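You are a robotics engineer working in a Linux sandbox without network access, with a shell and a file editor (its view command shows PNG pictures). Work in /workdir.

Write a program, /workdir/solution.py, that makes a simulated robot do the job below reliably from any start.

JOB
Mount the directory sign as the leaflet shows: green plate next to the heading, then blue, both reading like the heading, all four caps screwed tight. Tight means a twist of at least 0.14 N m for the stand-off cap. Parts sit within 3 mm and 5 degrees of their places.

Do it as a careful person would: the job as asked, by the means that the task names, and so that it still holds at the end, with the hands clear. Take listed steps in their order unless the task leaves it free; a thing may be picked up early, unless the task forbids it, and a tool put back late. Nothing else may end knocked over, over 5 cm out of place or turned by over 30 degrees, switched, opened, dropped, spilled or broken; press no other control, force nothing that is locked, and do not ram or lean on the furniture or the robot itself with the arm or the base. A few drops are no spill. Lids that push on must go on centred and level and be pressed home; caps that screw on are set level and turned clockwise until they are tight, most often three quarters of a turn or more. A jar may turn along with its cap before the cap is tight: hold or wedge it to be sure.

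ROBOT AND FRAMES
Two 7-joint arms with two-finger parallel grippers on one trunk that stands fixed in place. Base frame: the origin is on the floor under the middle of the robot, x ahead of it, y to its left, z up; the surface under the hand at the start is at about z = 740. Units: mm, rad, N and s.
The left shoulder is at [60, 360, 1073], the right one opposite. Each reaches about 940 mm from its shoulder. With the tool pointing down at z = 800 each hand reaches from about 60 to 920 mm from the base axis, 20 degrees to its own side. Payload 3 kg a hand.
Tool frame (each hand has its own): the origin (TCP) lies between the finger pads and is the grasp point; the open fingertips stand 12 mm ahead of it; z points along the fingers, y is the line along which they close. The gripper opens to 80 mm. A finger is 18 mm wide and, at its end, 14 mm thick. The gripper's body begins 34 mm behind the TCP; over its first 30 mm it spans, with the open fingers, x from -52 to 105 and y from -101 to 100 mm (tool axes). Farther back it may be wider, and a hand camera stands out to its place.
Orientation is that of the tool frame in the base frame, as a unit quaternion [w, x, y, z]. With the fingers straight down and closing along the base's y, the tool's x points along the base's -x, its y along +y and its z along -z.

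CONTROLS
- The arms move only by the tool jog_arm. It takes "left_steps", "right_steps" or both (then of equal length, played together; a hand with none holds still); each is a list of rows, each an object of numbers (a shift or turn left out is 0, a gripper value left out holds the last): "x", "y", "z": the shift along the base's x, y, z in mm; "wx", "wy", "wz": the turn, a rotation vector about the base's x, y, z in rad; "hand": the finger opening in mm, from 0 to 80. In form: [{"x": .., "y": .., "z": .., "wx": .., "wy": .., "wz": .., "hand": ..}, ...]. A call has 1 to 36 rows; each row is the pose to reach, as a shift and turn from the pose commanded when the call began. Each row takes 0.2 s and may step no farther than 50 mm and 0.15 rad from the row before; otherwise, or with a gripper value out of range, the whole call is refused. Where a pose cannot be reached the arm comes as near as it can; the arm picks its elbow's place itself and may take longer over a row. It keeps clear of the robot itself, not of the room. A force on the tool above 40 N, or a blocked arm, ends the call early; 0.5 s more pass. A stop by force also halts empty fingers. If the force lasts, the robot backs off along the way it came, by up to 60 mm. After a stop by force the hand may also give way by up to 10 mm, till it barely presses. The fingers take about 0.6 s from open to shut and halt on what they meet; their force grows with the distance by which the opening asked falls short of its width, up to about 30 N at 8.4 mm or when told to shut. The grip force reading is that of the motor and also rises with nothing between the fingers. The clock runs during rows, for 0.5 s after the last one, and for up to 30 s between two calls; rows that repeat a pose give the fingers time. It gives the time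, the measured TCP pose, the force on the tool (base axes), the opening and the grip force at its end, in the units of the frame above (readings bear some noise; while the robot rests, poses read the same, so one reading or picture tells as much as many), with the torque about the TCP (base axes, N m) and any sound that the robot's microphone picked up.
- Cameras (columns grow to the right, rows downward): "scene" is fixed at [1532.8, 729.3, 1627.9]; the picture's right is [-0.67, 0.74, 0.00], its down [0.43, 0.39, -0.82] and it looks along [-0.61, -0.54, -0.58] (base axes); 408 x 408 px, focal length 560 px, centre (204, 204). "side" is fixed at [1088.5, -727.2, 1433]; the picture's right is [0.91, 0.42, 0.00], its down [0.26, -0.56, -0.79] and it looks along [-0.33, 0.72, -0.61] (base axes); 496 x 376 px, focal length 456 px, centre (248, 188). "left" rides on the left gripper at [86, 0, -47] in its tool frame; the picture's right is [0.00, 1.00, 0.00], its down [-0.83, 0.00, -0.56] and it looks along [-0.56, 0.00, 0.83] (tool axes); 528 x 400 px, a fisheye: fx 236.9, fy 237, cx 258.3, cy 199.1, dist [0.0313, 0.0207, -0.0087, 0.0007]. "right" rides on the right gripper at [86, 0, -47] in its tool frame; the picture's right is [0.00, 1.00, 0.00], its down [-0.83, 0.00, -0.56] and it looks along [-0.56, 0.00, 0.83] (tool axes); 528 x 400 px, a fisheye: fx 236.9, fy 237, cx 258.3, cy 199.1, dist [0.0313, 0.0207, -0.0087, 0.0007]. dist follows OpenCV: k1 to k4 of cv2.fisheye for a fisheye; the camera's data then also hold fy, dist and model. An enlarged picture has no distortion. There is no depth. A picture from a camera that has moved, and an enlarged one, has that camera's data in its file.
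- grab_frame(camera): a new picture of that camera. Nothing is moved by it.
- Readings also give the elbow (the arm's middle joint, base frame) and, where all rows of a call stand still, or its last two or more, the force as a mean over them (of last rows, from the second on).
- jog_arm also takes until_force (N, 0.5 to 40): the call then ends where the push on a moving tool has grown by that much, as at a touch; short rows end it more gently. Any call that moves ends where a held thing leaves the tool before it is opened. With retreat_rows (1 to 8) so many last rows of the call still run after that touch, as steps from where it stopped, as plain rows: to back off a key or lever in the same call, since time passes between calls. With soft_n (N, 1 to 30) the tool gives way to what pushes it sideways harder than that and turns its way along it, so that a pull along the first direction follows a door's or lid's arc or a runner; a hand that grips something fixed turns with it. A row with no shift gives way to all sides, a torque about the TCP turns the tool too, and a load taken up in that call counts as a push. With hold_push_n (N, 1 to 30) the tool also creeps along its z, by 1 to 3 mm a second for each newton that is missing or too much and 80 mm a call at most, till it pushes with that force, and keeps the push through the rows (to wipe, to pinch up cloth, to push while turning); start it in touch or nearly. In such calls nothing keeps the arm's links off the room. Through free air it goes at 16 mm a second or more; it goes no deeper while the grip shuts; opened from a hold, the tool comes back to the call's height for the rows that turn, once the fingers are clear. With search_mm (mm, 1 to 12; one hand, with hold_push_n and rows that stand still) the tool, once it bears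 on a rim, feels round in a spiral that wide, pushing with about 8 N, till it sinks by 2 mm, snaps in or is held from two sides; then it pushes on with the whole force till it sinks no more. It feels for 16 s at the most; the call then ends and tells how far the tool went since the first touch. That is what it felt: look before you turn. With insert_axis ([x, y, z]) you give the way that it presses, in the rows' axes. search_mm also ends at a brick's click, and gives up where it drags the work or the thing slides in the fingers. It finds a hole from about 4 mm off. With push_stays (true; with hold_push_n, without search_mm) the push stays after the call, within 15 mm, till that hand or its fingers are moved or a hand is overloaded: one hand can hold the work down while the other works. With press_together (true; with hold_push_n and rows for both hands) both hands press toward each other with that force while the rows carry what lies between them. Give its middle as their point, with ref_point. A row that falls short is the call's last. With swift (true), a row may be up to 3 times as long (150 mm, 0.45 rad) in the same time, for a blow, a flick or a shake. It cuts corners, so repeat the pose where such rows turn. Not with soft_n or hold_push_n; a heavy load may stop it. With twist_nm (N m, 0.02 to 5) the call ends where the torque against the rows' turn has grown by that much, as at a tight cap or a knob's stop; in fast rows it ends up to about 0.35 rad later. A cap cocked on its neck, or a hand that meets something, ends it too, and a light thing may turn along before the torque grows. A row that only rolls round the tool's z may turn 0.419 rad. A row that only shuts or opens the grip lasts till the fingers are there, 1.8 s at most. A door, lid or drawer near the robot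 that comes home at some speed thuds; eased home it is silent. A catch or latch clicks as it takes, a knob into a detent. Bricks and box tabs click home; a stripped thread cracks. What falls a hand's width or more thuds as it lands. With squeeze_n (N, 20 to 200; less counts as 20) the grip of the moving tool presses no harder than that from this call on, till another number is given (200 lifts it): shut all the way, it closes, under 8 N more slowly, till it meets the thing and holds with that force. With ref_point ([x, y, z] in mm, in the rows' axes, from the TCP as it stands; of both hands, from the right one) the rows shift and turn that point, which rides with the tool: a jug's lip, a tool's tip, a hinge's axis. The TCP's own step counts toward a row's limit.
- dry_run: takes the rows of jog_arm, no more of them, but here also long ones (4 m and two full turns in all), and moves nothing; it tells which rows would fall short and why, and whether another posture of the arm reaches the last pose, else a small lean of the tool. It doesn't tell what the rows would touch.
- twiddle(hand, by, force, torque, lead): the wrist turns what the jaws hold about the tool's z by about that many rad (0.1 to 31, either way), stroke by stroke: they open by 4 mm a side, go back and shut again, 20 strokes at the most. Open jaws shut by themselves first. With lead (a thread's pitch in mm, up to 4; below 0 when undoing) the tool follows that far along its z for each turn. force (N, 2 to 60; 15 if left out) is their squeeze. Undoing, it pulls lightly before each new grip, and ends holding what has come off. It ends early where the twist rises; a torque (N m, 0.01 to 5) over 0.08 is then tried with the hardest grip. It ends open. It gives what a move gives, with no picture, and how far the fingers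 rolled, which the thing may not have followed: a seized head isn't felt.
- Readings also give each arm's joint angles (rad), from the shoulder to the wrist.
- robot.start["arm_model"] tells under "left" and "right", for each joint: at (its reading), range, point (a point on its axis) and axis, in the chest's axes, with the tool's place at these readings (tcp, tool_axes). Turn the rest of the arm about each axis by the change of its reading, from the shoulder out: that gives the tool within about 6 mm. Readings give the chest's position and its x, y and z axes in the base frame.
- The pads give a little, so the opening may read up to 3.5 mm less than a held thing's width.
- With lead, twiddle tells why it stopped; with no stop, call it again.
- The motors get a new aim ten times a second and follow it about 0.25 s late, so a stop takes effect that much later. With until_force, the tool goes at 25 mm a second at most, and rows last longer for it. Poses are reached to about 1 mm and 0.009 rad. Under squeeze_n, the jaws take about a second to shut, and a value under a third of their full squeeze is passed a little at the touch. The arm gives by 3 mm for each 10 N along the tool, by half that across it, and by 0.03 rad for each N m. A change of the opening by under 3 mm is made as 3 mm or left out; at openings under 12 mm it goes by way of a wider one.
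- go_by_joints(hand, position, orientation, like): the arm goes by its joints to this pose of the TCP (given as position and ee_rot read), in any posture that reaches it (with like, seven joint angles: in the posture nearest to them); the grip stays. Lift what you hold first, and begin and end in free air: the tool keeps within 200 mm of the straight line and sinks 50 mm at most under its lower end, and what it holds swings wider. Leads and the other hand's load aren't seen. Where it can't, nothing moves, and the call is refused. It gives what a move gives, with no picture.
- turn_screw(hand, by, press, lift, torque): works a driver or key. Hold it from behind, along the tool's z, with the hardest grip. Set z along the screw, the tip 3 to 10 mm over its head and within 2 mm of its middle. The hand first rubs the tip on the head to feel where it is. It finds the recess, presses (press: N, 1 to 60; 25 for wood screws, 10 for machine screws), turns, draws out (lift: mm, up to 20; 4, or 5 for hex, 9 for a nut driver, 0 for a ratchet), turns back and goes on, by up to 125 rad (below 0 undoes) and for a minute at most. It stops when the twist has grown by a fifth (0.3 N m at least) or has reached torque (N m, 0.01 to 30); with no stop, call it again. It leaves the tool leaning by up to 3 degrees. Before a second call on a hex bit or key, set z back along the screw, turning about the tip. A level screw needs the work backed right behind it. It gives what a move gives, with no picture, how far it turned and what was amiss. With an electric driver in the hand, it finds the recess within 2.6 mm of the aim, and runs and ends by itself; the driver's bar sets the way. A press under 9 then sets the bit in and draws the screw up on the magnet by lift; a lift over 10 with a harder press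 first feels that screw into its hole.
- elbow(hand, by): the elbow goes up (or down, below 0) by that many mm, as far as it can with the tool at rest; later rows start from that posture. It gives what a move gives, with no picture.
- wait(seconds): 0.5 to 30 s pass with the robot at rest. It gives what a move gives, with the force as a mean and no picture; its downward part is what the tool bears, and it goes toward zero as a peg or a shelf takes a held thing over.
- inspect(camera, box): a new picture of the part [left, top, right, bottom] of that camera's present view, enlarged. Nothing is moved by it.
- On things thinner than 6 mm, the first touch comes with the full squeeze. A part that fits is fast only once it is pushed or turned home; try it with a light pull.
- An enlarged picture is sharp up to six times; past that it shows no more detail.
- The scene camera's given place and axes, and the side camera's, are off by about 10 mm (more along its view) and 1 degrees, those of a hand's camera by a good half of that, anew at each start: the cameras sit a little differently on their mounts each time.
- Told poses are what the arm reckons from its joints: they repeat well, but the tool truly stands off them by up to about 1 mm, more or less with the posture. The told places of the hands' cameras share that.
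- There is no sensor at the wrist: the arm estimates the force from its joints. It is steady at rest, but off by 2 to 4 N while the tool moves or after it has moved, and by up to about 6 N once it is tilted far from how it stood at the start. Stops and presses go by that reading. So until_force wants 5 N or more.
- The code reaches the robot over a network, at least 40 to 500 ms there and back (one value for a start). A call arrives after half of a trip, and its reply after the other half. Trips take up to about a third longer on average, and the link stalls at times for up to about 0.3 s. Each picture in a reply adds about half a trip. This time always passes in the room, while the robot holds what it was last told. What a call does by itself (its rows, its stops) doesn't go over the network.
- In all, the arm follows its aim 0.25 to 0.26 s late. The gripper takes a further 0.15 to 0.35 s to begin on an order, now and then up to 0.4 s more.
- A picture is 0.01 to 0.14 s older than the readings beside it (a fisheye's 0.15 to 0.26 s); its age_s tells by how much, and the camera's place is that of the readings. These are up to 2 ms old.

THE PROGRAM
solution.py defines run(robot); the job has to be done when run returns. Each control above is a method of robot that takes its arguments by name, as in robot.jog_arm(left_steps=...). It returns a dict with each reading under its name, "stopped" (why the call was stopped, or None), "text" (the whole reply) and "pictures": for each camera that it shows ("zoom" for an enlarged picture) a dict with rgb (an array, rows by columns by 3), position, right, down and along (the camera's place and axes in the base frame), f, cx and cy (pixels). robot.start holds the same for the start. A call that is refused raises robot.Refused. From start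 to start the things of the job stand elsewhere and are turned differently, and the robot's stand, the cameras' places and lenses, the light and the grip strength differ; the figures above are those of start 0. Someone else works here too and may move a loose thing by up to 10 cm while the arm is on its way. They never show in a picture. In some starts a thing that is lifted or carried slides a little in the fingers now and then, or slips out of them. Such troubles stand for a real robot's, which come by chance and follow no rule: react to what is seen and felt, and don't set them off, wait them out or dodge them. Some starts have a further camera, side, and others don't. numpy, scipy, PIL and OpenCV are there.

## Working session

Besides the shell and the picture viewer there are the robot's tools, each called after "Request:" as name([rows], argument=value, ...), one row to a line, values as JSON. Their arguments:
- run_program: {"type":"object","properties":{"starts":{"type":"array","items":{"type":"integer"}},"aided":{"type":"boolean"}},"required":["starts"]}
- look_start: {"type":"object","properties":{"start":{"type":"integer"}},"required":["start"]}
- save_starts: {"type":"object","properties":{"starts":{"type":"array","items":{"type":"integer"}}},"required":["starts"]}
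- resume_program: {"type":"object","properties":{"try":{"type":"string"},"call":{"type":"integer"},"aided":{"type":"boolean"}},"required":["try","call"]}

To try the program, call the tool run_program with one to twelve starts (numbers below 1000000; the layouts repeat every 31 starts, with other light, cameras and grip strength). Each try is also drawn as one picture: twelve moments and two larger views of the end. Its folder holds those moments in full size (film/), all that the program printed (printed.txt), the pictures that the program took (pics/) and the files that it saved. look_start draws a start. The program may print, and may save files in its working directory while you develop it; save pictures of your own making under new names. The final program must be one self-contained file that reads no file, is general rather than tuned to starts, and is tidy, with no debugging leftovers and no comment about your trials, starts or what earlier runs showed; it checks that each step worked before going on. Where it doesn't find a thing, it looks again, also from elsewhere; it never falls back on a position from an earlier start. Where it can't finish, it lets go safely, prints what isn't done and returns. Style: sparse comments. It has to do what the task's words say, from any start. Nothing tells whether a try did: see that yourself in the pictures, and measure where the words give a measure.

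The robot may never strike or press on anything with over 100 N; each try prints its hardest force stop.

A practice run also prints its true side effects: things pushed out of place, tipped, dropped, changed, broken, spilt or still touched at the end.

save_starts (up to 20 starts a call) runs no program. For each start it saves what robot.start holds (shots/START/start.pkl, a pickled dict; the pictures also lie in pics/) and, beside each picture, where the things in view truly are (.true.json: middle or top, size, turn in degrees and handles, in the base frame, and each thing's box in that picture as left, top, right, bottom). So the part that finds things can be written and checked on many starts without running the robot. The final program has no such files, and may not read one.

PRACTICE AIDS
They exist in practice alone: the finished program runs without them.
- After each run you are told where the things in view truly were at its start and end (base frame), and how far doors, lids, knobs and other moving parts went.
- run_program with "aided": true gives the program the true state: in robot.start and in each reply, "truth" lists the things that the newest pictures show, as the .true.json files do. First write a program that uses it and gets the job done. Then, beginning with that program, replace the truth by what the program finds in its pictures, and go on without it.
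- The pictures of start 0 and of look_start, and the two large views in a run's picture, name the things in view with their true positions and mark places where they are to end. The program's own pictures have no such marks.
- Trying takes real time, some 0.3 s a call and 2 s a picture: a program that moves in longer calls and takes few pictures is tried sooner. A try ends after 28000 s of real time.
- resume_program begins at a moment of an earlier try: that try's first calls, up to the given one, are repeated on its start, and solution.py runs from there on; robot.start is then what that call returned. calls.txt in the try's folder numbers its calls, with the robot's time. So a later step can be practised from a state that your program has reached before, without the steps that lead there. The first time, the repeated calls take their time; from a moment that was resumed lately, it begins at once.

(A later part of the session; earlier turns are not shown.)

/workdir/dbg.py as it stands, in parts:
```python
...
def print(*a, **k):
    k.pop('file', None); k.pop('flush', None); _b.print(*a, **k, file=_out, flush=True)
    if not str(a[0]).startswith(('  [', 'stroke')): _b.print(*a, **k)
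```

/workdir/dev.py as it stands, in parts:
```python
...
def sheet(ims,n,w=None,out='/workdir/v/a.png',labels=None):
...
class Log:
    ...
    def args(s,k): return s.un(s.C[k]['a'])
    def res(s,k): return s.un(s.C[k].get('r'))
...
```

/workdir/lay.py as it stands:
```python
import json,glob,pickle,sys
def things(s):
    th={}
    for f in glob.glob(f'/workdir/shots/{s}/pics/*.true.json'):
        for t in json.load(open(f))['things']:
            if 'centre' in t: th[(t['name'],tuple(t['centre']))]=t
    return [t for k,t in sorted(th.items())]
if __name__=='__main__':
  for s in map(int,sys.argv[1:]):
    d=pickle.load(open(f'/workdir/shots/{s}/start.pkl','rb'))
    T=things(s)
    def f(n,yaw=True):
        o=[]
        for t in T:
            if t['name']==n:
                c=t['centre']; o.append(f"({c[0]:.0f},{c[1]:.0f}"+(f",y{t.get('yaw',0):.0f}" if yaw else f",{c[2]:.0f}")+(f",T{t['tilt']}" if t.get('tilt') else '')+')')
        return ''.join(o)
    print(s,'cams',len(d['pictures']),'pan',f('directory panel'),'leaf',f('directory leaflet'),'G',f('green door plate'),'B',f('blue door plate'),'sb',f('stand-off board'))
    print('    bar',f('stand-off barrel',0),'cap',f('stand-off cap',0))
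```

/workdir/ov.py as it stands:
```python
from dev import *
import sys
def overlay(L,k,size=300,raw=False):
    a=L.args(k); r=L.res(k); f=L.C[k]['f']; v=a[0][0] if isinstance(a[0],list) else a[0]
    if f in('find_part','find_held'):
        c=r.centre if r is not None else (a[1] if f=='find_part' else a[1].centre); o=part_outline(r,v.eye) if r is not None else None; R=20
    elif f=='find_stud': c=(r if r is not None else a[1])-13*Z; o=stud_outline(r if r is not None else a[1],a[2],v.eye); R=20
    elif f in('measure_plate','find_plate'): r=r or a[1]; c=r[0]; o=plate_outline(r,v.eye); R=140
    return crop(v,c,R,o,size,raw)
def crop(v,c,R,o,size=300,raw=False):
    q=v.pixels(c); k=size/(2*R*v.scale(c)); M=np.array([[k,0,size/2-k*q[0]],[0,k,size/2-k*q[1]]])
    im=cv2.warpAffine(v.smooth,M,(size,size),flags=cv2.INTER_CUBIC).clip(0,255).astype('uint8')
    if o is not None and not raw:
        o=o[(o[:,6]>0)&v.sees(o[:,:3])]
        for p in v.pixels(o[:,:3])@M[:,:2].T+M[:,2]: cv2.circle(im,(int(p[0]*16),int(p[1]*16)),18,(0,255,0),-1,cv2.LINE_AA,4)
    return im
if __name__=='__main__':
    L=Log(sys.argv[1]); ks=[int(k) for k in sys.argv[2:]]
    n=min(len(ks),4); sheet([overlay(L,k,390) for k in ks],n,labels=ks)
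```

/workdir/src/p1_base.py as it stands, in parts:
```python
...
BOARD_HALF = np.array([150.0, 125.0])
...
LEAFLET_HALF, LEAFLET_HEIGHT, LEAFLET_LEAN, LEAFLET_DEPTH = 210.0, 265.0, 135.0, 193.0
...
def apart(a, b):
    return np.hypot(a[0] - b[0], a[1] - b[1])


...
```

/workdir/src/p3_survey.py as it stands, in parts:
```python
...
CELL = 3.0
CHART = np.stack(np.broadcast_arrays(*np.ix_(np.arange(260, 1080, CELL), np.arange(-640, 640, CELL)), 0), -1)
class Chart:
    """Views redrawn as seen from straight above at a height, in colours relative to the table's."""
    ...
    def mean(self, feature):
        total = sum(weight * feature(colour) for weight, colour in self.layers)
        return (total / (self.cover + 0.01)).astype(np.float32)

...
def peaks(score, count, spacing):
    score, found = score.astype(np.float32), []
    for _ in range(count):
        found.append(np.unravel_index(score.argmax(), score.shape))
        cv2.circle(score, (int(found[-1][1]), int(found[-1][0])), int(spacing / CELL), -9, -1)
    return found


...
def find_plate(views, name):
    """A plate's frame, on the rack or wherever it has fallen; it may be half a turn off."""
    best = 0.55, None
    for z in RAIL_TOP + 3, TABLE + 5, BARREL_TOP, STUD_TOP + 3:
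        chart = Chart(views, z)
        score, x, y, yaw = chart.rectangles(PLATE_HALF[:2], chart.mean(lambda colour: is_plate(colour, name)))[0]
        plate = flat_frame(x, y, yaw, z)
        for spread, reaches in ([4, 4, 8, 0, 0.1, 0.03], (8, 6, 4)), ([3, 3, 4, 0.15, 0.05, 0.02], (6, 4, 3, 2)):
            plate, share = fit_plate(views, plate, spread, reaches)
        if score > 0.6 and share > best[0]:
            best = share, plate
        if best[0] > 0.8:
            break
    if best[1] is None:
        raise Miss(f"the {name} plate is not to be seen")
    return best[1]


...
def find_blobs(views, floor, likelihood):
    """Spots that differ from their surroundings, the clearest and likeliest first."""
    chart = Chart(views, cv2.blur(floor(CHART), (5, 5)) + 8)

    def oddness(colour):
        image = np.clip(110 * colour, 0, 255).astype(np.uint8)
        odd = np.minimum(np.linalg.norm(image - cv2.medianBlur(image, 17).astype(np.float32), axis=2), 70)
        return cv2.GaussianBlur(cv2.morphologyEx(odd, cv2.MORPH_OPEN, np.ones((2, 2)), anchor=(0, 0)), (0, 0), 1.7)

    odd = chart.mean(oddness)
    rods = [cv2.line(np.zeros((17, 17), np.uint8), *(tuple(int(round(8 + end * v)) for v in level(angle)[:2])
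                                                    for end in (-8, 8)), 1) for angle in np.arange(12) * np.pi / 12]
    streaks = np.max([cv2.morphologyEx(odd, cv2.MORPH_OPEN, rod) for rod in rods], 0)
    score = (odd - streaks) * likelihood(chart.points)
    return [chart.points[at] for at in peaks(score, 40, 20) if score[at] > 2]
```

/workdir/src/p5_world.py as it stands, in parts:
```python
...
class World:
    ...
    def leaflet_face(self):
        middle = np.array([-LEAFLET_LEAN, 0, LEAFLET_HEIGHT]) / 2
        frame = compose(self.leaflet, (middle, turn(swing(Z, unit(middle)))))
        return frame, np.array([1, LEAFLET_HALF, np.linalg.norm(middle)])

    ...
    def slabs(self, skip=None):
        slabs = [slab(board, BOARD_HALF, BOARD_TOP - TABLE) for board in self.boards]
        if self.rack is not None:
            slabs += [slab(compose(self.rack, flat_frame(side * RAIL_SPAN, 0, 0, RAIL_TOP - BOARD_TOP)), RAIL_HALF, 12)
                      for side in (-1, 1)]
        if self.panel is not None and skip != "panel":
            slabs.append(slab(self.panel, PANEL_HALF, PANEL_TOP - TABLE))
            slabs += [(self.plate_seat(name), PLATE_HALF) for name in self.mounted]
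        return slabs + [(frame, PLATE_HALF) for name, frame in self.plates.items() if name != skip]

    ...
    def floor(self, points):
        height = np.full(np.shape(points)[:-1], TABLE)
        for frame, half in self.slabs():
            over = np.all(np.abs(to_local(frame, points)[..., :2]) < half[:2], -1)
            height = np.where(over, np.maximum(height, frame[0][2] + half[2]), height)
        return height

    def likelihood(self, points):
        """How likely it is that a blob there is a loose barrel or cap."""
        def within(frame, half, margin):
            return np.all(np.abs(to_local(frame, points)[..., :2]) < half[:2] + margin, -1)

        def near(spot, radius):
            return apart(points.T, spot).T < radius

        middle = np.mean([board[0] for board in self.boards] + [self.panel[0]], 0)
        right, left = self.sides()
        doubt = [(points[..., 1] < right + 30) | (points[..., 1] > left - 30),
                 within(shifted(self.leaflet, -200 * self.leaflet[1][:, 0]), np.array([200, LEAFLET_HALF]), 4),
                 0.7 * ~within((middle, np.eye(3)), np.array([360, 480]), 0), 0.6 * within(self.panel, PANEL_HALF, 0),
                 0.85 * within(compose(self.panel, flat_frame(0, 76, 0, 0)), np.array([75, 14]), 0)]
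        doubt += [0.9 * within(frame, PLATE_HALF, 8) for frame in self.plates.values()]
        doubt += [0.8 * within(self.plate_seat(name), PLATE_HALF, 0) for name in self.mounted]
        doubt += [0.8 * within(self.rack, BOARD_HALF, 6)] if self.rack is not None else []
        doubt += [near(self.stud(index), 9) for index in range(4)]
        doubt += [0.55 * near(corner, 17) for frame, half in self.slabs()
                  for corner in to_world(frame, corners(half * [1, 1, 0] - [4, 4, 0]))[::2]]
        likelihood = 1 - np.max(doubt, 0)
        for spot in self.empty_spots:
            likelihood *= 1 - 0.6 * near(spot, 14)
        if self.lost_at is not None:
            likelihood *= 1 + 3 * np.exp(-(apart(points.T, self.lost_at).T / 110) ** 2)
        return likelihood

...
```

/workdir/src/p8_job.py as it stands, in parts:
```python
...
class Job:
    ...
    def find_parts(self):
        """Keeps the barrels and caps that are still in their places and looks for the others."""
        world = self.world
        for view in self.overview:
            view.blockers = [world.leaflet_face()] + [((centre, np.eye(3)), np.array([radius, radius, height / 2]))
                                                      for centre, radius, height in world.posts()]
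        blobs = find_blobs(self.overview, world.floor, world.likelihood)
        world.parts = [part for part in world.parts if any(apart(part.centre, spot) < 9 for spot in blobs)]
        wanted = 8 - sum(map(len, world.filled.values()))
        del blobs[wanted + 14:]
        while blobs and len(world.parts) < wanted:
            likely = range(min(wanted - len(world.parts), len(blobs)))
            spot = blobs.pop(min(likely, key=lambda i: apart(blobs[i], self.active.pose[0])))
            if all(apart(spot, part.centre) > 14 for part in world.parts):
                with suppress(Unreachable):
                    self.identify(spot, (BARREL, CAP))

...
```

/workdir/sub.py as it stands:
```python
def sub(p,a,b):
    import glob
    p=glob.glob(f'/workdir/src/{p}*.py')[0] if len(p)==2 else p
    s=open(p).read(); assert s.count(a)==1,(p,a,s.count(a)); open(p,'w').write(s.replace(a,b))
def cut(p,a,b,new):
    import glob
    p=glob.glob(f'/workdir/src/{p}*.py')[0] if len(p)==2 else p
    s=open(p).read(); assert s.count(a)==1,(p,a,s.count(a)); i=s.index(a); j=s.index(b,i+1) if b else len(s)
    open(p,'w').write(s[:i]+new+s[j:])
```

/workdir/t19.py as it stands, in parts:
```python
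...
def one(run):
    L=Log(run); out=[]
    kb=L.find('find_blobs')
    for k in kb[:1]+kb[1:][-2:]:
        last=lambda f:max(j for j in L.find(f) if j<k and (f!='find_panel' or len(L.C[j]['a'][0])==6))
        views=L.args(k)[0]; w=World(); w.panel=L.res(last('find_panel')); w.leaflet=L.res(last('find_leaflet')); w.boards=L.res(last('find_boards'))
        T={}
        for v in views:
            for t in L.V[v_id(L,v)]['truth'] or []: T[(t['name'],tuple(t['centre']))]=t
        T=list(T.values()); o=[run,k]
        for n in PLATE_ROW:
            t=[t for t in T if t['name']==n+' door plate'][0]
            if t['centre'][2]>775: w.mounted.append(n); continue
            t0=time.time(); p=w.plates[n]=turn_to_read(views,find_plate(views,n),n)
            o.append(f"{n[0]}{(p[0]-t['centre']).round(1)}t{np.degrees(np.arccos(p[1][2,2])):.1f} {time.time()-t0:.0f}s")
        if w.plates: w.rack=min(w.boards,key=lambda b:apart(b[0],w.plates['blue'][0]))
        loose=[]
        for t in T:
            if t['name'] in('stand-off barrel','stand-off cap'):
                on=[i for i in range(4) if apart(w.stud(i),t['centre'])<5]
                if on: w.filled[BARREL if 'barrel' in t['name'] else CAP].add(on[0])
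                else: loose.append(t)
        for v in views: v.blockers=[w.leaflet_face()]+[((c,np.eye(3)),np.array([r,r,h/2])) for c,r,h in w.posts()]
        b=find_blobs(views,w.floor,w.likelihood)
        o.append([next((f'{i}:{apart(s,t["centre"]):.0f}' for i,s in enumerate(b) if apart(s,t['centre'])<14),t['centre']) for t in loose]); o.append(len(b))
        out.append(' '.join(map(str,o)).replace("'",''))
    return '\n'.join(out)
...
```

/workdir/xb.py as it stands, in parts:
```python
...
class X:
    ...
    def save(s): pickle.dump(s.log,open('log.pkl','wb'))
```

```bash
cd /workdir && python3 - <<'E'
from sub import *
sub('p3','''        return cv2.GaussianBlur(cv2.morphologyEx(odd, cv2.MORPH_OPEN, np.ones((2, 2)), anchor=(0, 0)), (0, 0), 1.7)
''','''        odd = cv2.dilate(cv2.erode(odd, np.ones((2, 2)), anchor=(0, 0)), np.ones((2, 2)), anchor=(1, 1))
        return cv2.GaussianBlur(odd, (0, 0), 1.7)
''')
sub('p3','([4, 4, 8, 0, 0.1, 0.03], (8, 6, 4)), ([3, 3, 4, 0.15, 0.05, 0.02], (6, 4, 3, 2))','([4, 4, 8, 0, 0.1, 0.03], (8, 6, 4)), ([3, 3, 4, 0.005, 0.05, 0.02], (6, 4, 3, 2))')
sub('p8','apart(part.centre, spot) < 9 for spot in blobs','apart(part.centre, spot) < 12 for spot in blobs')
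sub('t19.py','''        o.append([next(''','''        if len(sys.argv)<4:
            ch=Chart(views,w.floor(CHART)+8); im=np.clip(110*np.dstack([ch.mean(lambda c:c[...,i]) for i in range(3)]),0,255).astype('uint8'); im=cv2.resize(im,None,fx=2,fy=2,interpolation=2)
            for i,s in enumerate(b[:24]): q=((s[:2]-CHART[0,0,:2])/CELL*2).astype(int)[::-1]; cv2.circle(im,tuple(map(int,q)),9,(255,0,255)); cv2.putText(im,str(i),tuple(map(int,q+[8,-4])),0,.4,(0,255,0))
            Image.fromarray(im).save(f'v/b_{run}_{k}.png')
        o.append([next(''')
E
OMP_NUM_THREADS=1 python3 t19.py 015_start0 015_start3 2>&1 | tail -20; python3 -c "
from dev import *
sheet([np.array(Image.open(f'v/b_{n}.png')) for n in ('015_start0_14','015_start0_104','015_start3_14','015_start3_104')],2,760)"
```

```text
015_start0 14 g[-1.  -2.   0.1]t0.9 3s b[-1.3 -2.5  0.3]t1.0 3s [5:4, 7:5, 6:1, 13:8, 0:1, 1:3, 8:11, 2:4] 40
015_start0 99 [[772.0, 222.0, 793.0]] 40
015_start0 104 [[772.0, 222.0, 793.0]] 40
015_start3 14 g[-0.7 -0.6 -0.6]t0.8 3s b[-0.6  0.1 -0.7]t1.0 3s [2:1, 7:4, 4:4, 3:3, 5:2, 0:1, 6:1, 1:3] 40
015_start3 104 g[-1.2 -0.4 -0.6]t0.6 3s b[-0.9  0.5 -0.8]t0.8 2s [14:7, 2:2, 0:1, 3:1, 1:3] 40
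015_start3 133 g[-1.3 -0.7 -0.2]t0.8 3s b[-0.7  0.1 -0.7]t1.0 2s [12:7, 2:2, 0:1, 3:1, 1:3] 40
```

View /workdir/v/a.png

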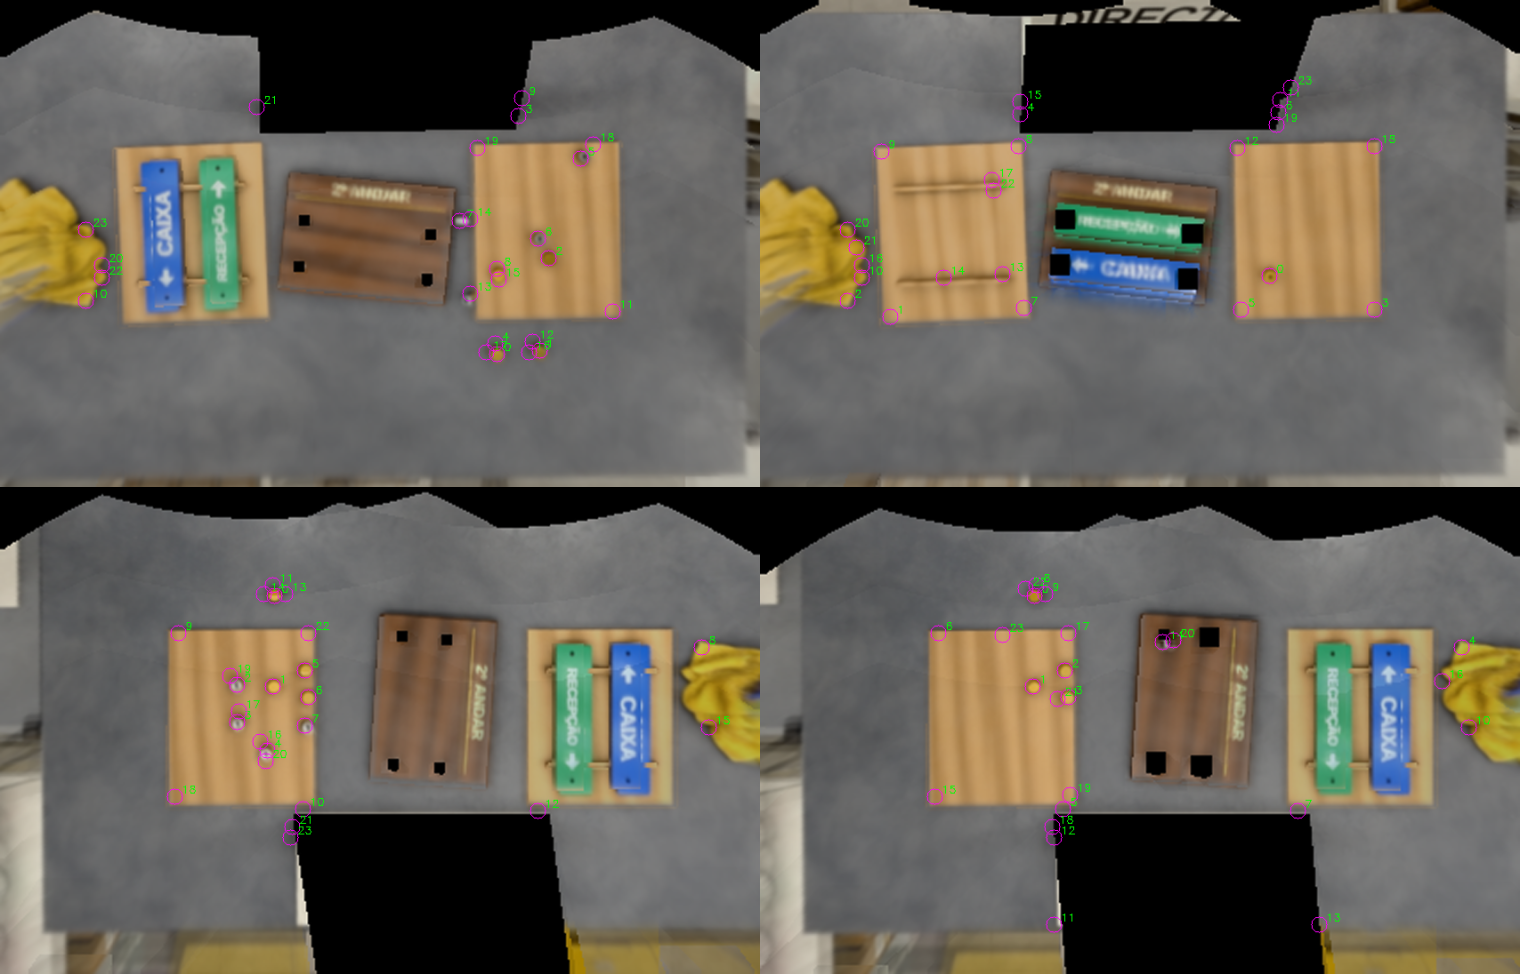

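```bash
cd /workdir && python3 - <<'E'
from sub import *
sub('p3','''    return [chart.points[at] for at in peaks(score, 40, 20) if score[at] > 2]''','''    summits = score * (score == cv2.dilate(score, np.ones((5, 5))))
    return [chart.points[at] for at in peaks(summits, 40, 18) if summits[at] > 2]''')
sub('p5','''        doubt += [0.8 * within(self.rack, BOARD_HALF, 6)] if self.rack is not None else []
''','''        if self.rack is not None:
            beyond = (points[..., 1] - self.rack[0][1]) * np.sign(self.rack[0][1] - self.panel[0][1]) > 0
            doubt.append(0.8 * (beyond | within(self.rack, BOARD_HALF, 6)))
''')
sub('p5','''        return frame, np.array([1, LEAFLET_HALF, np.linalg.norm(middle)])''','''        return frame, np.array([1, LEAFLET_HALF + 8, np.linalg.norm(middle)])''')
E
OMP_NUM_THREADS=1 python3 t19.py 015_start0 015_start3 015_start1 015_start8 2>&1 | tail -20 | sed 's/g\[.*s b\[.*s //'; ./mk d
```

```text
015_start0 14 [3:4, 5:5, 4:1, 8:8, 0:1, 1:3, 6:11, 2:4] 40
015_start0 99 [[772.0, 222.0, 793.0]] 40
015_start0 104 [[772.0, 222.0, 793.0]] 40
015_start3 14 [2:1, 9:4, 4:4, 3:3, 5:2, 0:1, 6:1, 1:3] 40
015_start3 104 [9:7, 2:2, 0:1, 4:1, 1:3] 40
015_start3 133 [10:7, 2:2, 0:1, 3:1, 1:3] 40
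015_start1 14 [2:1, 8:7, 5:7, 4:5, 1:2, 0:2, 6:2, 3:3] 40
015_start1 108 [2:2, 0:2, 1:1] 40
015_start1 122 [0:1] 40
015_start8 14 [7:6, 4:9, 3:2, 5:5, 6:2, 0:1, 2:3, 1:3] 40
015_start8 37 [5:9, 3:1, 4:8, 6:2, 0:1, 2:3, 1:0] 40
015_start8 64 [5:7, 3:2, 4:5, 6:4, 0:1, 2:3, 1:0] 40
1871 solution.py
```

Request:
run_program(starts=[0,3,2,4], aided=true)

```text
start 0: the program ran to its end; ended at 871 s after 541 calls; force stops 0; side effects: none; picture: runs/016_start0/film.png
truly, at the start (base frame, mm): directory panel middle [662.0, -22.0, 764.0], turned 85.0 degrees; stand-off barrel middle [524.0, 340.0, 756.0], turned 65.0 degrees; stand-off barrel middle [632.0, 139.0, 749.0], turned -5.0 degrees; stand-off barrel middle [662.0, 267.0, 756.0], turned -81.0 degrees; stand-off barrel middle [763.0, 151.0, 753.0], turned -177.0 degrees; green door plate middle [654.0, -270.0, 760.0], turned -178.0 degrees; blue door plate middle [658.0, -366.0, 760.0], turned -178.0 degrees; stand-off cap middle [858.0, 197.0, 747.0], turned 45.0 degrees; stand-off cap middle [854.0, 269.0, 747.0], turned -27.0 degrees; stand-off cap middle [724.0, 200.0, 753.0], turned -8.0 degrees; stand-off cap middle [698.0, 286.0, 753.0], turned 91.0 degrees; stand-off board middle [653.0, 285.0, 743.0], turned 91.0 degrees; directory leaflet middle [381.0, 14.0, 873.0], turned 91.0 degrees; plate board middle [656.0, -318.0, 749.0], turned 92.0 degrees
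truly, at the end (base frame, mm): directory panel middle [661.0, -20.0, 764.0], turned 84.0 degrees; stand-off barrel middle [709.0, -134.0, 767.0], turned 71.0 degrees; stand-off barrel middle [655.0, 89.0, 767.0], turned 85.0 degrees; stand-off barrel middle [633.0, -126.0, 767.0], turned -78.0 degrees; stand-off barrel middle [729.0, 82.0, 767.0], turned 176.0 degrees; green door plate middle [644.0, -18.0, 779.0], turned 84.0 degrees; blue door plate middle [719.0, -26.0, 779.0], turned 84.0 degrees; stand-off cap middle [654.0, 89.0, 789.0], turned 36.0 degrees; stand-off cap middle [730.0, 81.0, 789.0], turned -31.0 degrees; stand-off cap middle [708.0, -134.0, 789.0], turned -25.0 degrees; stand-off cap middle [633.0, -126.0, 789.0], turned 81.0 degrees; printed yellow t-shirt middle [679.0, -563.0, 772.0], its own corners (two of the hem, then the upper outer ends) [[675.0, -484.0, 741.0], [683.0, -556.0, 741.0], [581.0, -612.0, 741.0], [756.0, -508.0, 741.0]], the middle of its top edge [657.0, -647.0, 745.0], 20% lying open; plate board middle [656.0, -318.0, 749.0], turned 92.0 degrees; stand-off board middle [653.0, 285.0, 743.0], turned 91.0 degrees
Trouble in mounting the blue plate: what was held has slipped out.
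The sign is mounted.

start 3: the program ran to its end; ended at 727 s after 469 calls; force stops 0; side effects: none; picture: runs/016_start3/film.png
truly, at the start (base frame, mm): directory panel middle [619.0, 92.0, 764.0], turned -4.0 degrees; stand-off barrel middle [592.0, -240.0, 756.0], turned 17.0 degrees; stand-off barrel middle [663.0, -123.0, 756.0], turned -114.0 degrees; stand-off barrel middle [707.0, -192.0, 756.0], turned -54.0 degrees; stand-off barrel middle [656.0, -238.0, 756.0], turned -58.0 degrees; green door plate middle [650.0, 327.0, 760.0], turned 0.0 degrees; blue door plate middle [650.0, 423.0, 760.0], turned 0.0 degrees; stand-off cap middle [569.0, -125.0, 753.0], turned 125.0 degrees; stand-off cap middle [442.0, -177.0, 747.0], turned 101.0 degrees; stand-off cap middle [615.0, -121.0, 753.0], turned 58.0 degrees; stand-off cap middle [596.0, -178.0, 753.0], turned 137.0 degrees; plate board middle [650.0, 375.0, 749.0], turned -90.0 degrees; stand-off board middle [650.0, -235.0, 743.0], turned -90.0 degrees; directory leaflet middle [910.0, 70.0, 873.0], turned -90.0 degrees
truly, at the end (base frame, mm): directory panel middle [619.0, 88.0, 764.0], turned -4.0 degrees; stand-off barrel middle [507.0, 37.0, 767.0], turned 14.0 degrees; stand-off barrel middle [728.0, 98.0, 767.0], turned -107.0 degrees; stand-off barrel middle [724.0, 23.0, 767.0], turned -50.0 degrees; stand-off barrel middle [513.0, 114.0, 767.0], turned -52.0 degrees; green door plate middle [620.0, 106.0, 779.0], turned -4.0 degrees; blue door plate middle [615.0, 29.0, 779.0], turned -4.0 degrees; stand-off cap middle [723.0, 23.0, 789.0], turned 114.0 degrees; stand-off cap middle [513.0, 113.0, 789.0], turned 92.0 degrees; stand-off cap middle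 [728.0, 99.0, 789.0], turned 52.0 degrees; stand-off cap middle [508.0, 37.0, 789.0], turned 133.0 degrees; printed yellow t-shirt middle [621.0, 613.0, 772.0], its own corners (two of the hem, then the upper outer ends) [[625.0, 534.0, 741.0], [617.0, 606.0, 741.0], [719.0, 662.0, 741.0], [544.0, 558.0, 741.0]], the middle of its top edge [643.0, 697.0, 745.0], 20% lying open; plate board middle [650.0, 375.0, 749.0], turned -90.0 degrees
Trouble in mounting a barrel: the barrel is not where it was.
The sign is mounted.

start 2: the program ran to its end; ended at 559 s after 282 calls; force stops 0; side effects: none; picture: runs/016_start2/film.png
truly, at the start (base frame, mm): directory panel middle [673.0, -14.0, 764.0], turned 95.0 degrees; stand-off barrel middle [566.0, 283.0, 756.0], turned -45.0 degrees; stand-off barrel middle [642.0, 227.0, 756.0], turned 162.0 degrees; stand-off barrel middle [713.0, 251.0, 756.0], turned 119.0 degrees; stand-off barrel middle [533.0, 334.0, 756.0], turned -80.0 degrees; green door plate middle [651.0, -281.0, 760.0], turned -180.0 degrees; blue door plate middle [652.0, -377.0, 760.0], turned -180.0 degrees; stand-off cap middle [917.0, 169.0, 747.0], turned 158.0 degrees; stand-off cap middle [873.0, 268.0, 747.0], turned 142.0 degrees; stand-off cap middle [691.0, 177.0, 753.0], turned 24.0 degrees; stand-off cap middle [669.0, 314.0, 753.0], turned 37.0 degrees; directory leaflet middle [382.0, -34.0, 873.0], turned 88.0 degrees; stand-off board middle [650.0, 285.0, 743.0], turned 90.0 degrees; plate board middle [652.0, -329.0, 749.0], turned 90.0 degrees
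truly, at the end (base frame, mm): directory panel middle [673.0, -14.0, 764.0], turned 95.0 degrees; stand-off barrel middle [583.0, 173.0, 756.0], turned -89.0 degrees; stand-off barrel middle [741.0, -116.0, 767.0], turned 155.0 degrees; stand-off barrel middle [665.0, -123.0, 767.0], turned 121.0 degrees; stand-off barrel middle [720.0, 100.0, 767.0], turned -73.0 degrees; green door plate middle [651.0, -281.0, 760.0], turned -180.0 degrees; blue door plate middle [652.0, -377.0, 760.0], turned -180.0 degrees; stand-off cap middle [917.0, 169.0, 747.0], turned 158.0 degrees; stand-off cap middle [873.0, 268.0, 747.0], turned 142.0 degrees; stand-off cap middle [691.0, 177.0, 753.0], turned 24.0 degrees; stand-off cap middle [669.0, 314.0, 753.0], turned 37.0 degrees; printed yellow t-shirt middle [679.0, -563.0, 772.0], its own corners (two of the hem, then the upper outer ends) [[674.0, -484.0, 741.0], [683.0, -556.0, 741.0], [581.0, -613.0, 741.0], [756.0, -509.0, 741.0]], the middle of its top edge [657.0, -647.0, 745.0], 20% lying open; plate board middle [652.0, -329.0, 749.0], turned 90.0 degrees; stand-off board middle [650.0, 285.0, 743.0], turned 90.0 degrees
Trouble in mounting a barrel: what was held has slipped out.
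Trouble in mounting a barrel: no barrel is found within reach.
Trouble in mounting a barrel: no barrel is found within reach.
Trouble in mounting a barrel: no barrel is found within reach.
Trouble in mounting a barrel: no barrel is found within reach.
Trouble in mounting a barrel: no barrel is found within reach.
Trouble in mounting a barrel: no barrel is found within reach.
Trouble in mounting a barrel: no barrel is found within reach.
Trouble in mounting a barrel: no barrel is found within reach.
Trouble in mounting a barrel: no barrel is found within reach.
Gave up mounting a barrel.
Not done: 1 barrels not mounted, 4 caps not tight, the green plate not mounted, the blue plate not mounted.

start 4: the program ran to its end; ended at 833 s after 570 calls; force stops 0; side effects: none; picture: runs/016_start4/film.png
truly, at the start (base frame, mm): directory panel middle [725.0, 29.0, 764.0], turned 85.0 degrees; stand-off barrel middle [752.0, 267.0, 756.0], turned -67.0 degrees; stand-off barrel middle [600.0, 414.0, 756.0], turned 100.0 degrees; stand-off barrel middle [659.0, 329.0, 756.0], turned -28.0 degrees; stand-off barrel middle [557.0, 354.0, 756.0], turned -111.0 degrees; green door plate middle [715.0, -217.0, 760.0], turned 180.0 degrees; blue door plate middle [714.0, -313.0, 760.0], turned 180.0 degrees; stand-off cap middle [849.0, 268.0, 753.0], turned 48.0 degrees; stand-off cap middle [856.0, 321.0, 751.0], turned -80.0 degrees; stand-off cap middle [729.0, 212.0, 753.0], turned -83.0 degrees; stand-off cap middle [729.0, 382.0, 753.0], turned -19.0 degrees; directory leaflet middle [440.0, 30.0, 873.0], turned 90.0 degrees; stand-off board middle [700.0, 335.0, 743.0], turned 90.0 degrees; plate board middle [715.0, -265.0, 749.0],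 turned 90.0 degrees
truly, at the end (base frame, mm): directory panel middle [722.0, 26.0, 764.0], turned 86.0 degrees; stand-off barrel middle [696.0, -80.0, 767.0], turned -62.0 degrees; stand-off barrel middle [788.0, 130.0, 767.0], turned 103.0 degrees; stand-off barrel middle [772.0, -86.0, 767.0], turned -43.0 degrees; stand-off barrel middle [712.0, 136.0, 767.0], turned -115.0 degrees; green door plate middle [704.0, 28.0, 779.0], turned 85.0 degrees; blue door plate middle [780.0, 21.0, 779.0], turned 85.0 degrees; stand-off cap middle [788.0, 130.0, 789.0], turned 29.0 degrees; stand-off cap middle [712.0, 135.0, 789.0], turned -33.0 degrees; stand-off cap middle [772.0, -86.0, 789.0], turned -30.0 degrees; stand-off cap middle [696.0, -80.0, 789.0], turned -25.0 degrees; printed yellow t-shirt middle [729.0, -513.0, 772.0], its own corners (two of the hem, then the upper outer ends) [[725.0, -434.0, 741.0], [733.0, -506.0, 741.0], [631.0, -562.0, 741.0], [806.0, -458.0, 741.0]], the middle of its top edge [707.0, -597.0, 745.0], 20% lying open
The sign is mounted.
```

```bash
cd /workdir; ./tr 016_start2 "slipped" 4 12 170; ./tr 016_start3 "not where" 4 8 170; for s in 0 3 4; do echo == $s; grep -h "stroke\|overrun" runs/016_start$s/trace.txt | sed 's/err \[[^]]*\] tilt 0 yaw//g; s/^ *\[[^]]*\] //; s/stroke [0-9.]* -> //; s/  */ /g' | tr '\n' '|' | sed 's/\(overrun[^|]*\)|/\1\n/g'; done
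```

```text
 [63 t118] #22 find_part [29] barrel [569.45 199.84 756. ] tilt 0.0 m 0.84 err [-0.55 0.84 0. ] tilt 0 yaw -75.0
 [65 t121] lower short 0.8 right [569.9 199.7 761.9] yaw -0.26 F [0.3 -1.5 1.5] op 30.4 g 0.1
 [66 t122] grip right [569.8 199.8 761.9] yaw -0.26 F [0.6 -1.1 1.7] op 18.3 g 25.9
 [68 t125] STOP stopped in row 6 (right hand): the held thing left the tool; the commanded pose is now the measured 
Trouble in mounting a barrel: what was held has slipped out.
 [83 t144] #23 find_panel [30, 31, 32, 33, 34, 35] [671.36 -12.97 756.8 ] yaw 95.18 tilt 0.0 err [-1.64 1.03 -7.2 ] tilt 0 yaw 95.0
 [85 t156] sees_on_stud barrel 2 False panel [671.36 -12.97 756.8 ]
 [87 t166] #31 find_part [37] barrel [585.92 171.63 749.78] tilt 15.9 m 0.83 err [2.92 -1.37 -6.22] tilt 0 yaw -89.0
 [89 t170] #32 find_part [38] barrel [641.61 227.71 756. ] tilt 0.0 m 0.79 err [-0.39 0.71 0. ] tilt 0 yaw 162.0
 [91 t173] lower short 0.4 left [641.6 227.5 761. ] yaw 0.00 F [-0.1 0.2 -0.1] op 29.6 g 0.1
 [92 t174] grip left [641.6 227.6 761.4] yaw 0.00 F [0.3 0. -0.3] op 18.5 g 26.0
 [95 t179] #33 find_held [39] barrel [589.06 79.84 803.62] tilt 0.4 m 0.83 err [-0.94 0.84 -0.38] tilt 0 yaw 162.0
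 [96 t181] lower short 1.8 left [590.1 78.6 771.8] yaw 0.00 F [1.4 -0.4 1.2] op 18.5 g 26.1
 [99 t184] #34 find_part [40] barrel [589.51 79.69 766.8 ] tilt 0.0 m 0.81 err [-0.49 0.69 -0.2 ] tilt 0 yaw 162.0
 [103 t194] #35 find_part [41] barrel [589.67 80.49 766.8 ] tilt 0.0 m 0.79 err [-0.33 1.49 -0.2 ] tilt 0 yaw 162.0
 [105 t197] lower short 0.3 right [589.8 80.4 771.8] yaw -0.00 F [-0.1 -0.6 1.4] op 30.2 g 0.1
 [106 t198] grip right [589.7 80.3 771.6] yaw -0.00 F [-0.1 -0.5 1.5] op 19.0 g 25.9
 [76 t146] #25 find_stud [31] [723.71 26.55 788.8 ] shift [-0.2 0.98 0. ] m 0.84
 [78 t150] lower short 1.7 right [724.4 26.7 772.5] yaw 0.06 F [-2.1 -1.1 2.3] op 18.3 g 31.3
 [81 t152] sees_on_stud barrel 3 True panel [619.54 91. 756.8 ]
 [83 t156] #26 find_part [33] None
Trouble in mounting a barrel: the barrel is not where it was.
 [98 t175] #27 find_panel [34, 35, 36, 37, 38, 39] [619.81 91.36 756.8 ] yaw -3.66 tilt 0.0 err [0.81 -0.64 -7.2 ] tilt 0 yaw -4.0
 [100 t187] sees_on_stud barrel 0 False panel [619.81 91.36 756.8 ]
 [103 t200] #35 find_part [41] barrel [608.64 -300.57 756. ] tilt 0.0 m 0.71 err [-0.36 -0.57 0. ] tilt 0 yaw 14.0
 [105 t204] #36 find_part [42] barrel [656.16 -238.5 756. ] tilt 0.0 m 0.81 err [0.16 -0.5 0. ] tilt 0 yaw -58.0
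 [107 t207] lower short 0.5 right [656.3 -238. 761.4] yaw -0.00 F [-0.2 -0.1 -0.9] op 29.3 g 0.0
 [108 t208] grip right [656.2 -238. 761.9] yaw -0.00 F [-0.9 0.1 -0.7] op 18.3 g 31.7
 [111 t215] #37 find_held [43] barrel [512.93 116.57 817.21] tilt 0.4 m 0.94 err [-0.07 -0.43 -0.79] tilt 0 yaw -52.0
 [111 t215] #38 find_stud [43] [513.16 116.32 788.8 ] shift [-0.02 0.1 0. ] m 0.89
== 0
4.50 16.0|3.89 153.0|4.50 -102.0|4.50 1.0|0.28 -4.0|0.44 -20.0|0.08 -24.0|overrun 0.119 g 29.7 -24.0 84.0
4.51 121.0|4.51 -138.0|0.39 -160.0|4.51 -59.0|3.85 83.0|0.03 83.0|0.73 81.0|0.00 81.0|overrun 0.129 g 30.0 81.0 84.0
4.50 12.0|4.51 113.0|4.51 -145.0|4.50 -29.0|0.04 -16.0|0.22 -29.0|0.28 -31.0|overrun 0.165 g 29.8 -31.0 84.0
4.51 72.0|4.51 174.0|2.18 49.0|4.50 151.0|2.35 32.0|0.64 32.0|0.62 32.0|0.25 41.0|overrun 0.133 g 29.5 36.0 84.0
== 3
4.51 93.0|0.84 45.0|2.30 -87.0|4.50 17.0|4.50 121.0|1.04 68.0|0.28 54.0|0.21 54.0|0.17 52.0|overrun 0.250 g 30.7 52.0 -4.0
4.50 157.0|3.38 -36.0|4.50 66.0|4.50 168.0|1.56 113.0|0.34 113.0|0.38 113.0|0.39 113.0|overrun 0.230 g 30.7 113.0 -4.0
4.50 126.0|4.51 -131.0|4.51 -29.0|4.25 100.0|0.24 102.0|0.20 105.0|0.25 111.0|overrun 0.146 g 29.7 92.0 -4.0
4.51 170.0|4.50 -87.0|4.51 14.0|4.05 141.0|0.32 137.0|0.07 148.0|0.34 133.0|overrun 0.152 g 31.0 133.0 -4.0
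== 4
4.51 10.0|4.51 112.0|4.50 -145.0|2.00 101.0|2.54 -24.0|0.10 -27.0|0.23 -33.0|0.14 -31.0|overrun 0.144 g 35.6 -31.0 85.0
0.47 -111.0|0.16 -121.0|0.37 -142.0|overrun 0.032 g 36.2 169.0 85.0
3.66 -40.0|4.51 62.0|0.87 12.0|4.49 115.0|0.41 91.0|3.31 -25.0|0.04 -25.0|0.05 -25.0|0.12 -25.0|overrun 0.183 g 35.8 -25.0 85.0
2.16 -155.0|2.77 47.0|0.96 -8.0|0.55 -39.0|2.14 -162.0|1.55 109.0|4.50 -150.0|1.41 129.0|1.97 28.0|0.09 28.0|0.09 28.0|0.06 28.0|overrun 0.086 g 36.0 28.0 85.0
4.50 12.0|4.51 114.0|4.51 -145.0|4.33 -30.0|4.50 -33.0|1.13 -33.0|0.01 -33.0|1.18 -33.0|overrun 0.079 g 36.5 -33.0 86.0
```

```bash
cd /workdir && cat > t20.py <<'E'
from ov import *
ims=[];lab=[]
for run,k in (('016_start2',31),('012_start3',75)):
    L=Log(run); v=L.args(k)[0]; r=L.res(k); print(v.eye,r)
    ims+=[overlay(L,k,400,True),overlay(L,k,400)]
sheet(ims,4)
E
python3 t20.py; cat t11.py; ./tr 016_start2 "Trouble" 30 0 150 | sed -n 1,28p
```

```text
[496.96 179.58 989.18] Part(kind=Kind(name='barrel', radius=9.5, height=20.0, bevels=(0.5, 0.5), bore=3.5), centre=array([585.92, 171.63, 749.78]), axis=array([-0.21,  0.18,  0.96]))
[ 607.92 -186.13  942.23] Part(kind=Kind(name='cap', radius=10.85, height=14.0, bevels=(0.5, 1.05), bore=3.2), centre=array([ 614.65, -123.16,  753.  ]), axis=array([0., 0., 1.]))
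from ov import *
from t6 import world_of
for name in sys.argv[1:]:
    L=Log(name); w,_=world_of(int(name.split('start')[1])%31)
    for k in L.find('find_part'):
        a=L.args(k); r0=L.res(k); r=find_part(a[0],a[1],a[2],w.floor)
        f=lambda r:r and f'{r.kind.name} {r.centre} {np.degrees(r.tilt):.0f} m{match(a[0],part_outline(r,a[0].eye)):.2f}'
        if (r is None)!=(r0 is None) or r and (np.linalg.norm(r.centre-r0.centre)>.5 or r.kind is not r0.kind): print(name,k,f(r0),'->',f(r))
 [14 t21] #0 find_panel [0, 1, 2, 3, 4, 5] [672.86 -13.03 756.8 ] yaw 96.06 tilt 0.0 err [-0.14 0.97 -7.2 ] tilt 0 yaw 95.0
 [24 t40] #2 fit_mount [3, 4, 5] mount [1.48 -0.82 -8.29 -0.12 -0.09 0.09] panel [672.74 -13.33 756.8 ] 95.12
 [36 t64] #3 fit_mount [0, 1, 2] mount [2.64 9.53 -9. 0.35 0.13 -0.21] panel [672.67 -12.59 756.8 ] 95.65
 [38 t80] #11 find_part [18] cap [689.67 177.68 753. ] tilt 0.0 m 0.89 err [-1.33 0.68 0. ] tilt 0 yaw 24.0
 [39 t80] #12 find_part [19] barrel [640.58 227.23 756. ] tilt 0.0 m 0.70 err [-1.42 0.23 0. ] tilt 0 yaw 162.0
 [40 t80] #13 find_part [20] barrel [711.16 251.43 756. ] tilt 0.0 m 0.72 err [-1.84 0.43 0. ] tilt 0 yaw 119.0
 [41 t80] #14 find_part [21] cap [667.15 314.14 753. ] tilt 0.0 m 0.78 err [-1.85 0.14 0. ] tilt 0 yaw 37.0
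 [42 t80] #15 find_part [22] barrel [564.34 282.98 756. ] tilt 0.0 m 0.75 err [-1.66 -0.02 0. ] tilt 0 yaw -45.0
 [44 t85] #16 find_part [23] cap [871.55 268.67 747. ] tilt 0.0 m 0.91 err [-1.45 0.67 0. ] tilt 0 yaw 142.0
 [45 t85] #17 find_part [24] cap [915.47 171.03 747. ] tilt 0.0 m 0.92 err [-1.53 2.03 0. ] tilt 0 yaw 158.0
 [47 t89] #18 find_part [25] barrel [532.04 334.65 756. ] tilt 0.0 m 0.82 err [-0.96 0.65 0. ] tilt 0 yaw -80.0
 [49 t94] #19 find_part [26] barrel [565.54 283.62 756. ] tilt 0.0 m 0.75 err [-0.46 0.62 0. ] tilt 0 yaw -45.0
 [51 t97] lower short 0.3 left [565.7 283.4 761.3] yaw 0.26 F [0.3 -0.2 -0.7] op 30.2 g 0.0
 [52 t98] grip left [565.6 283.2 761.4] yaw 0.26 F [0. -0.4 -0.9] op 18.3 g 26.0
 [55 t102] #20 find_held [27] barrel [569.09 200.21 792.56] tilt 0.4 m 0.94 err [-0.91 1.21 -0.44] tilt 0 yaw -75.0
 [56 t105] lower short 1.6 left [569.4 199.1 760.9] yaw -0.26 F [0.6 -0.1 -0.1] op 18.3 g 26.2
 [59 t107] #21 find_part [28] barrel [569.02 200.71 756. ] tilt 0.0 m 0.78 err [-0.98 1.71 0. ] tilt 0 yaw -75.0
 [63 t118] #22 find_part [29] barrel [569.45 199.84 756. ] tilt 0.0 m 0.84 err [-0.55 0.84 0. ] tilt 0 yaw -75.0
 [65 t121] lower short 0.8 right [569.9 199.7 761.9] yaw -0.26 F [0.3 -1.5 1.5] op 30.4 g 0.1
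 [66 t122] grip right [569.8 199.8 761.9] yaw -0.26 F [0.6 -1.1 1.7] op 18.3 g 25.9
 [68 t125] STOP stopped in row 6 (right hand): the held thing left the tool; the commanded pose is now the measured 
Trouble in mounting a barrel: what was held has slipped out.
 [83 t144] #23 find_panel [30, 31, 32, 33, 34, 35] [671.36 -12.97 756.8 ] yaw 95.18 tilt 0.0 err [-1.64 1.03 -7.2 ] tilt 0 yaw 95.0
 [85 t156] sees_on_stud barrel 2 False panel [671.36 -12.97 756.8 ]
 [87 t166] #31 find_part [37] barrel [585.92 171.63 749.78] tilt 15.9 m 0.83 err [2.92 -1.37 -6.22] tilt 0 yaw -89.0
 [89 t170] #32 find_part [38] barrel [641.61 227.71 756. ] tilt 0.0 m 0.79 err [-0.39 0.71 0. ] tilt 0 yaw 162.0
 [91 t173] lower short 0.4 left [641.6 227.5 761. ] yaw 0.00 F [-0.1 0.2 -0.1] op 29.6 g 0.1
 [92 t174] grip left [641.6 227.6 761.4] yaw 0.00 F [0.3 0. -0.3] op 18.5 g 26.0
```

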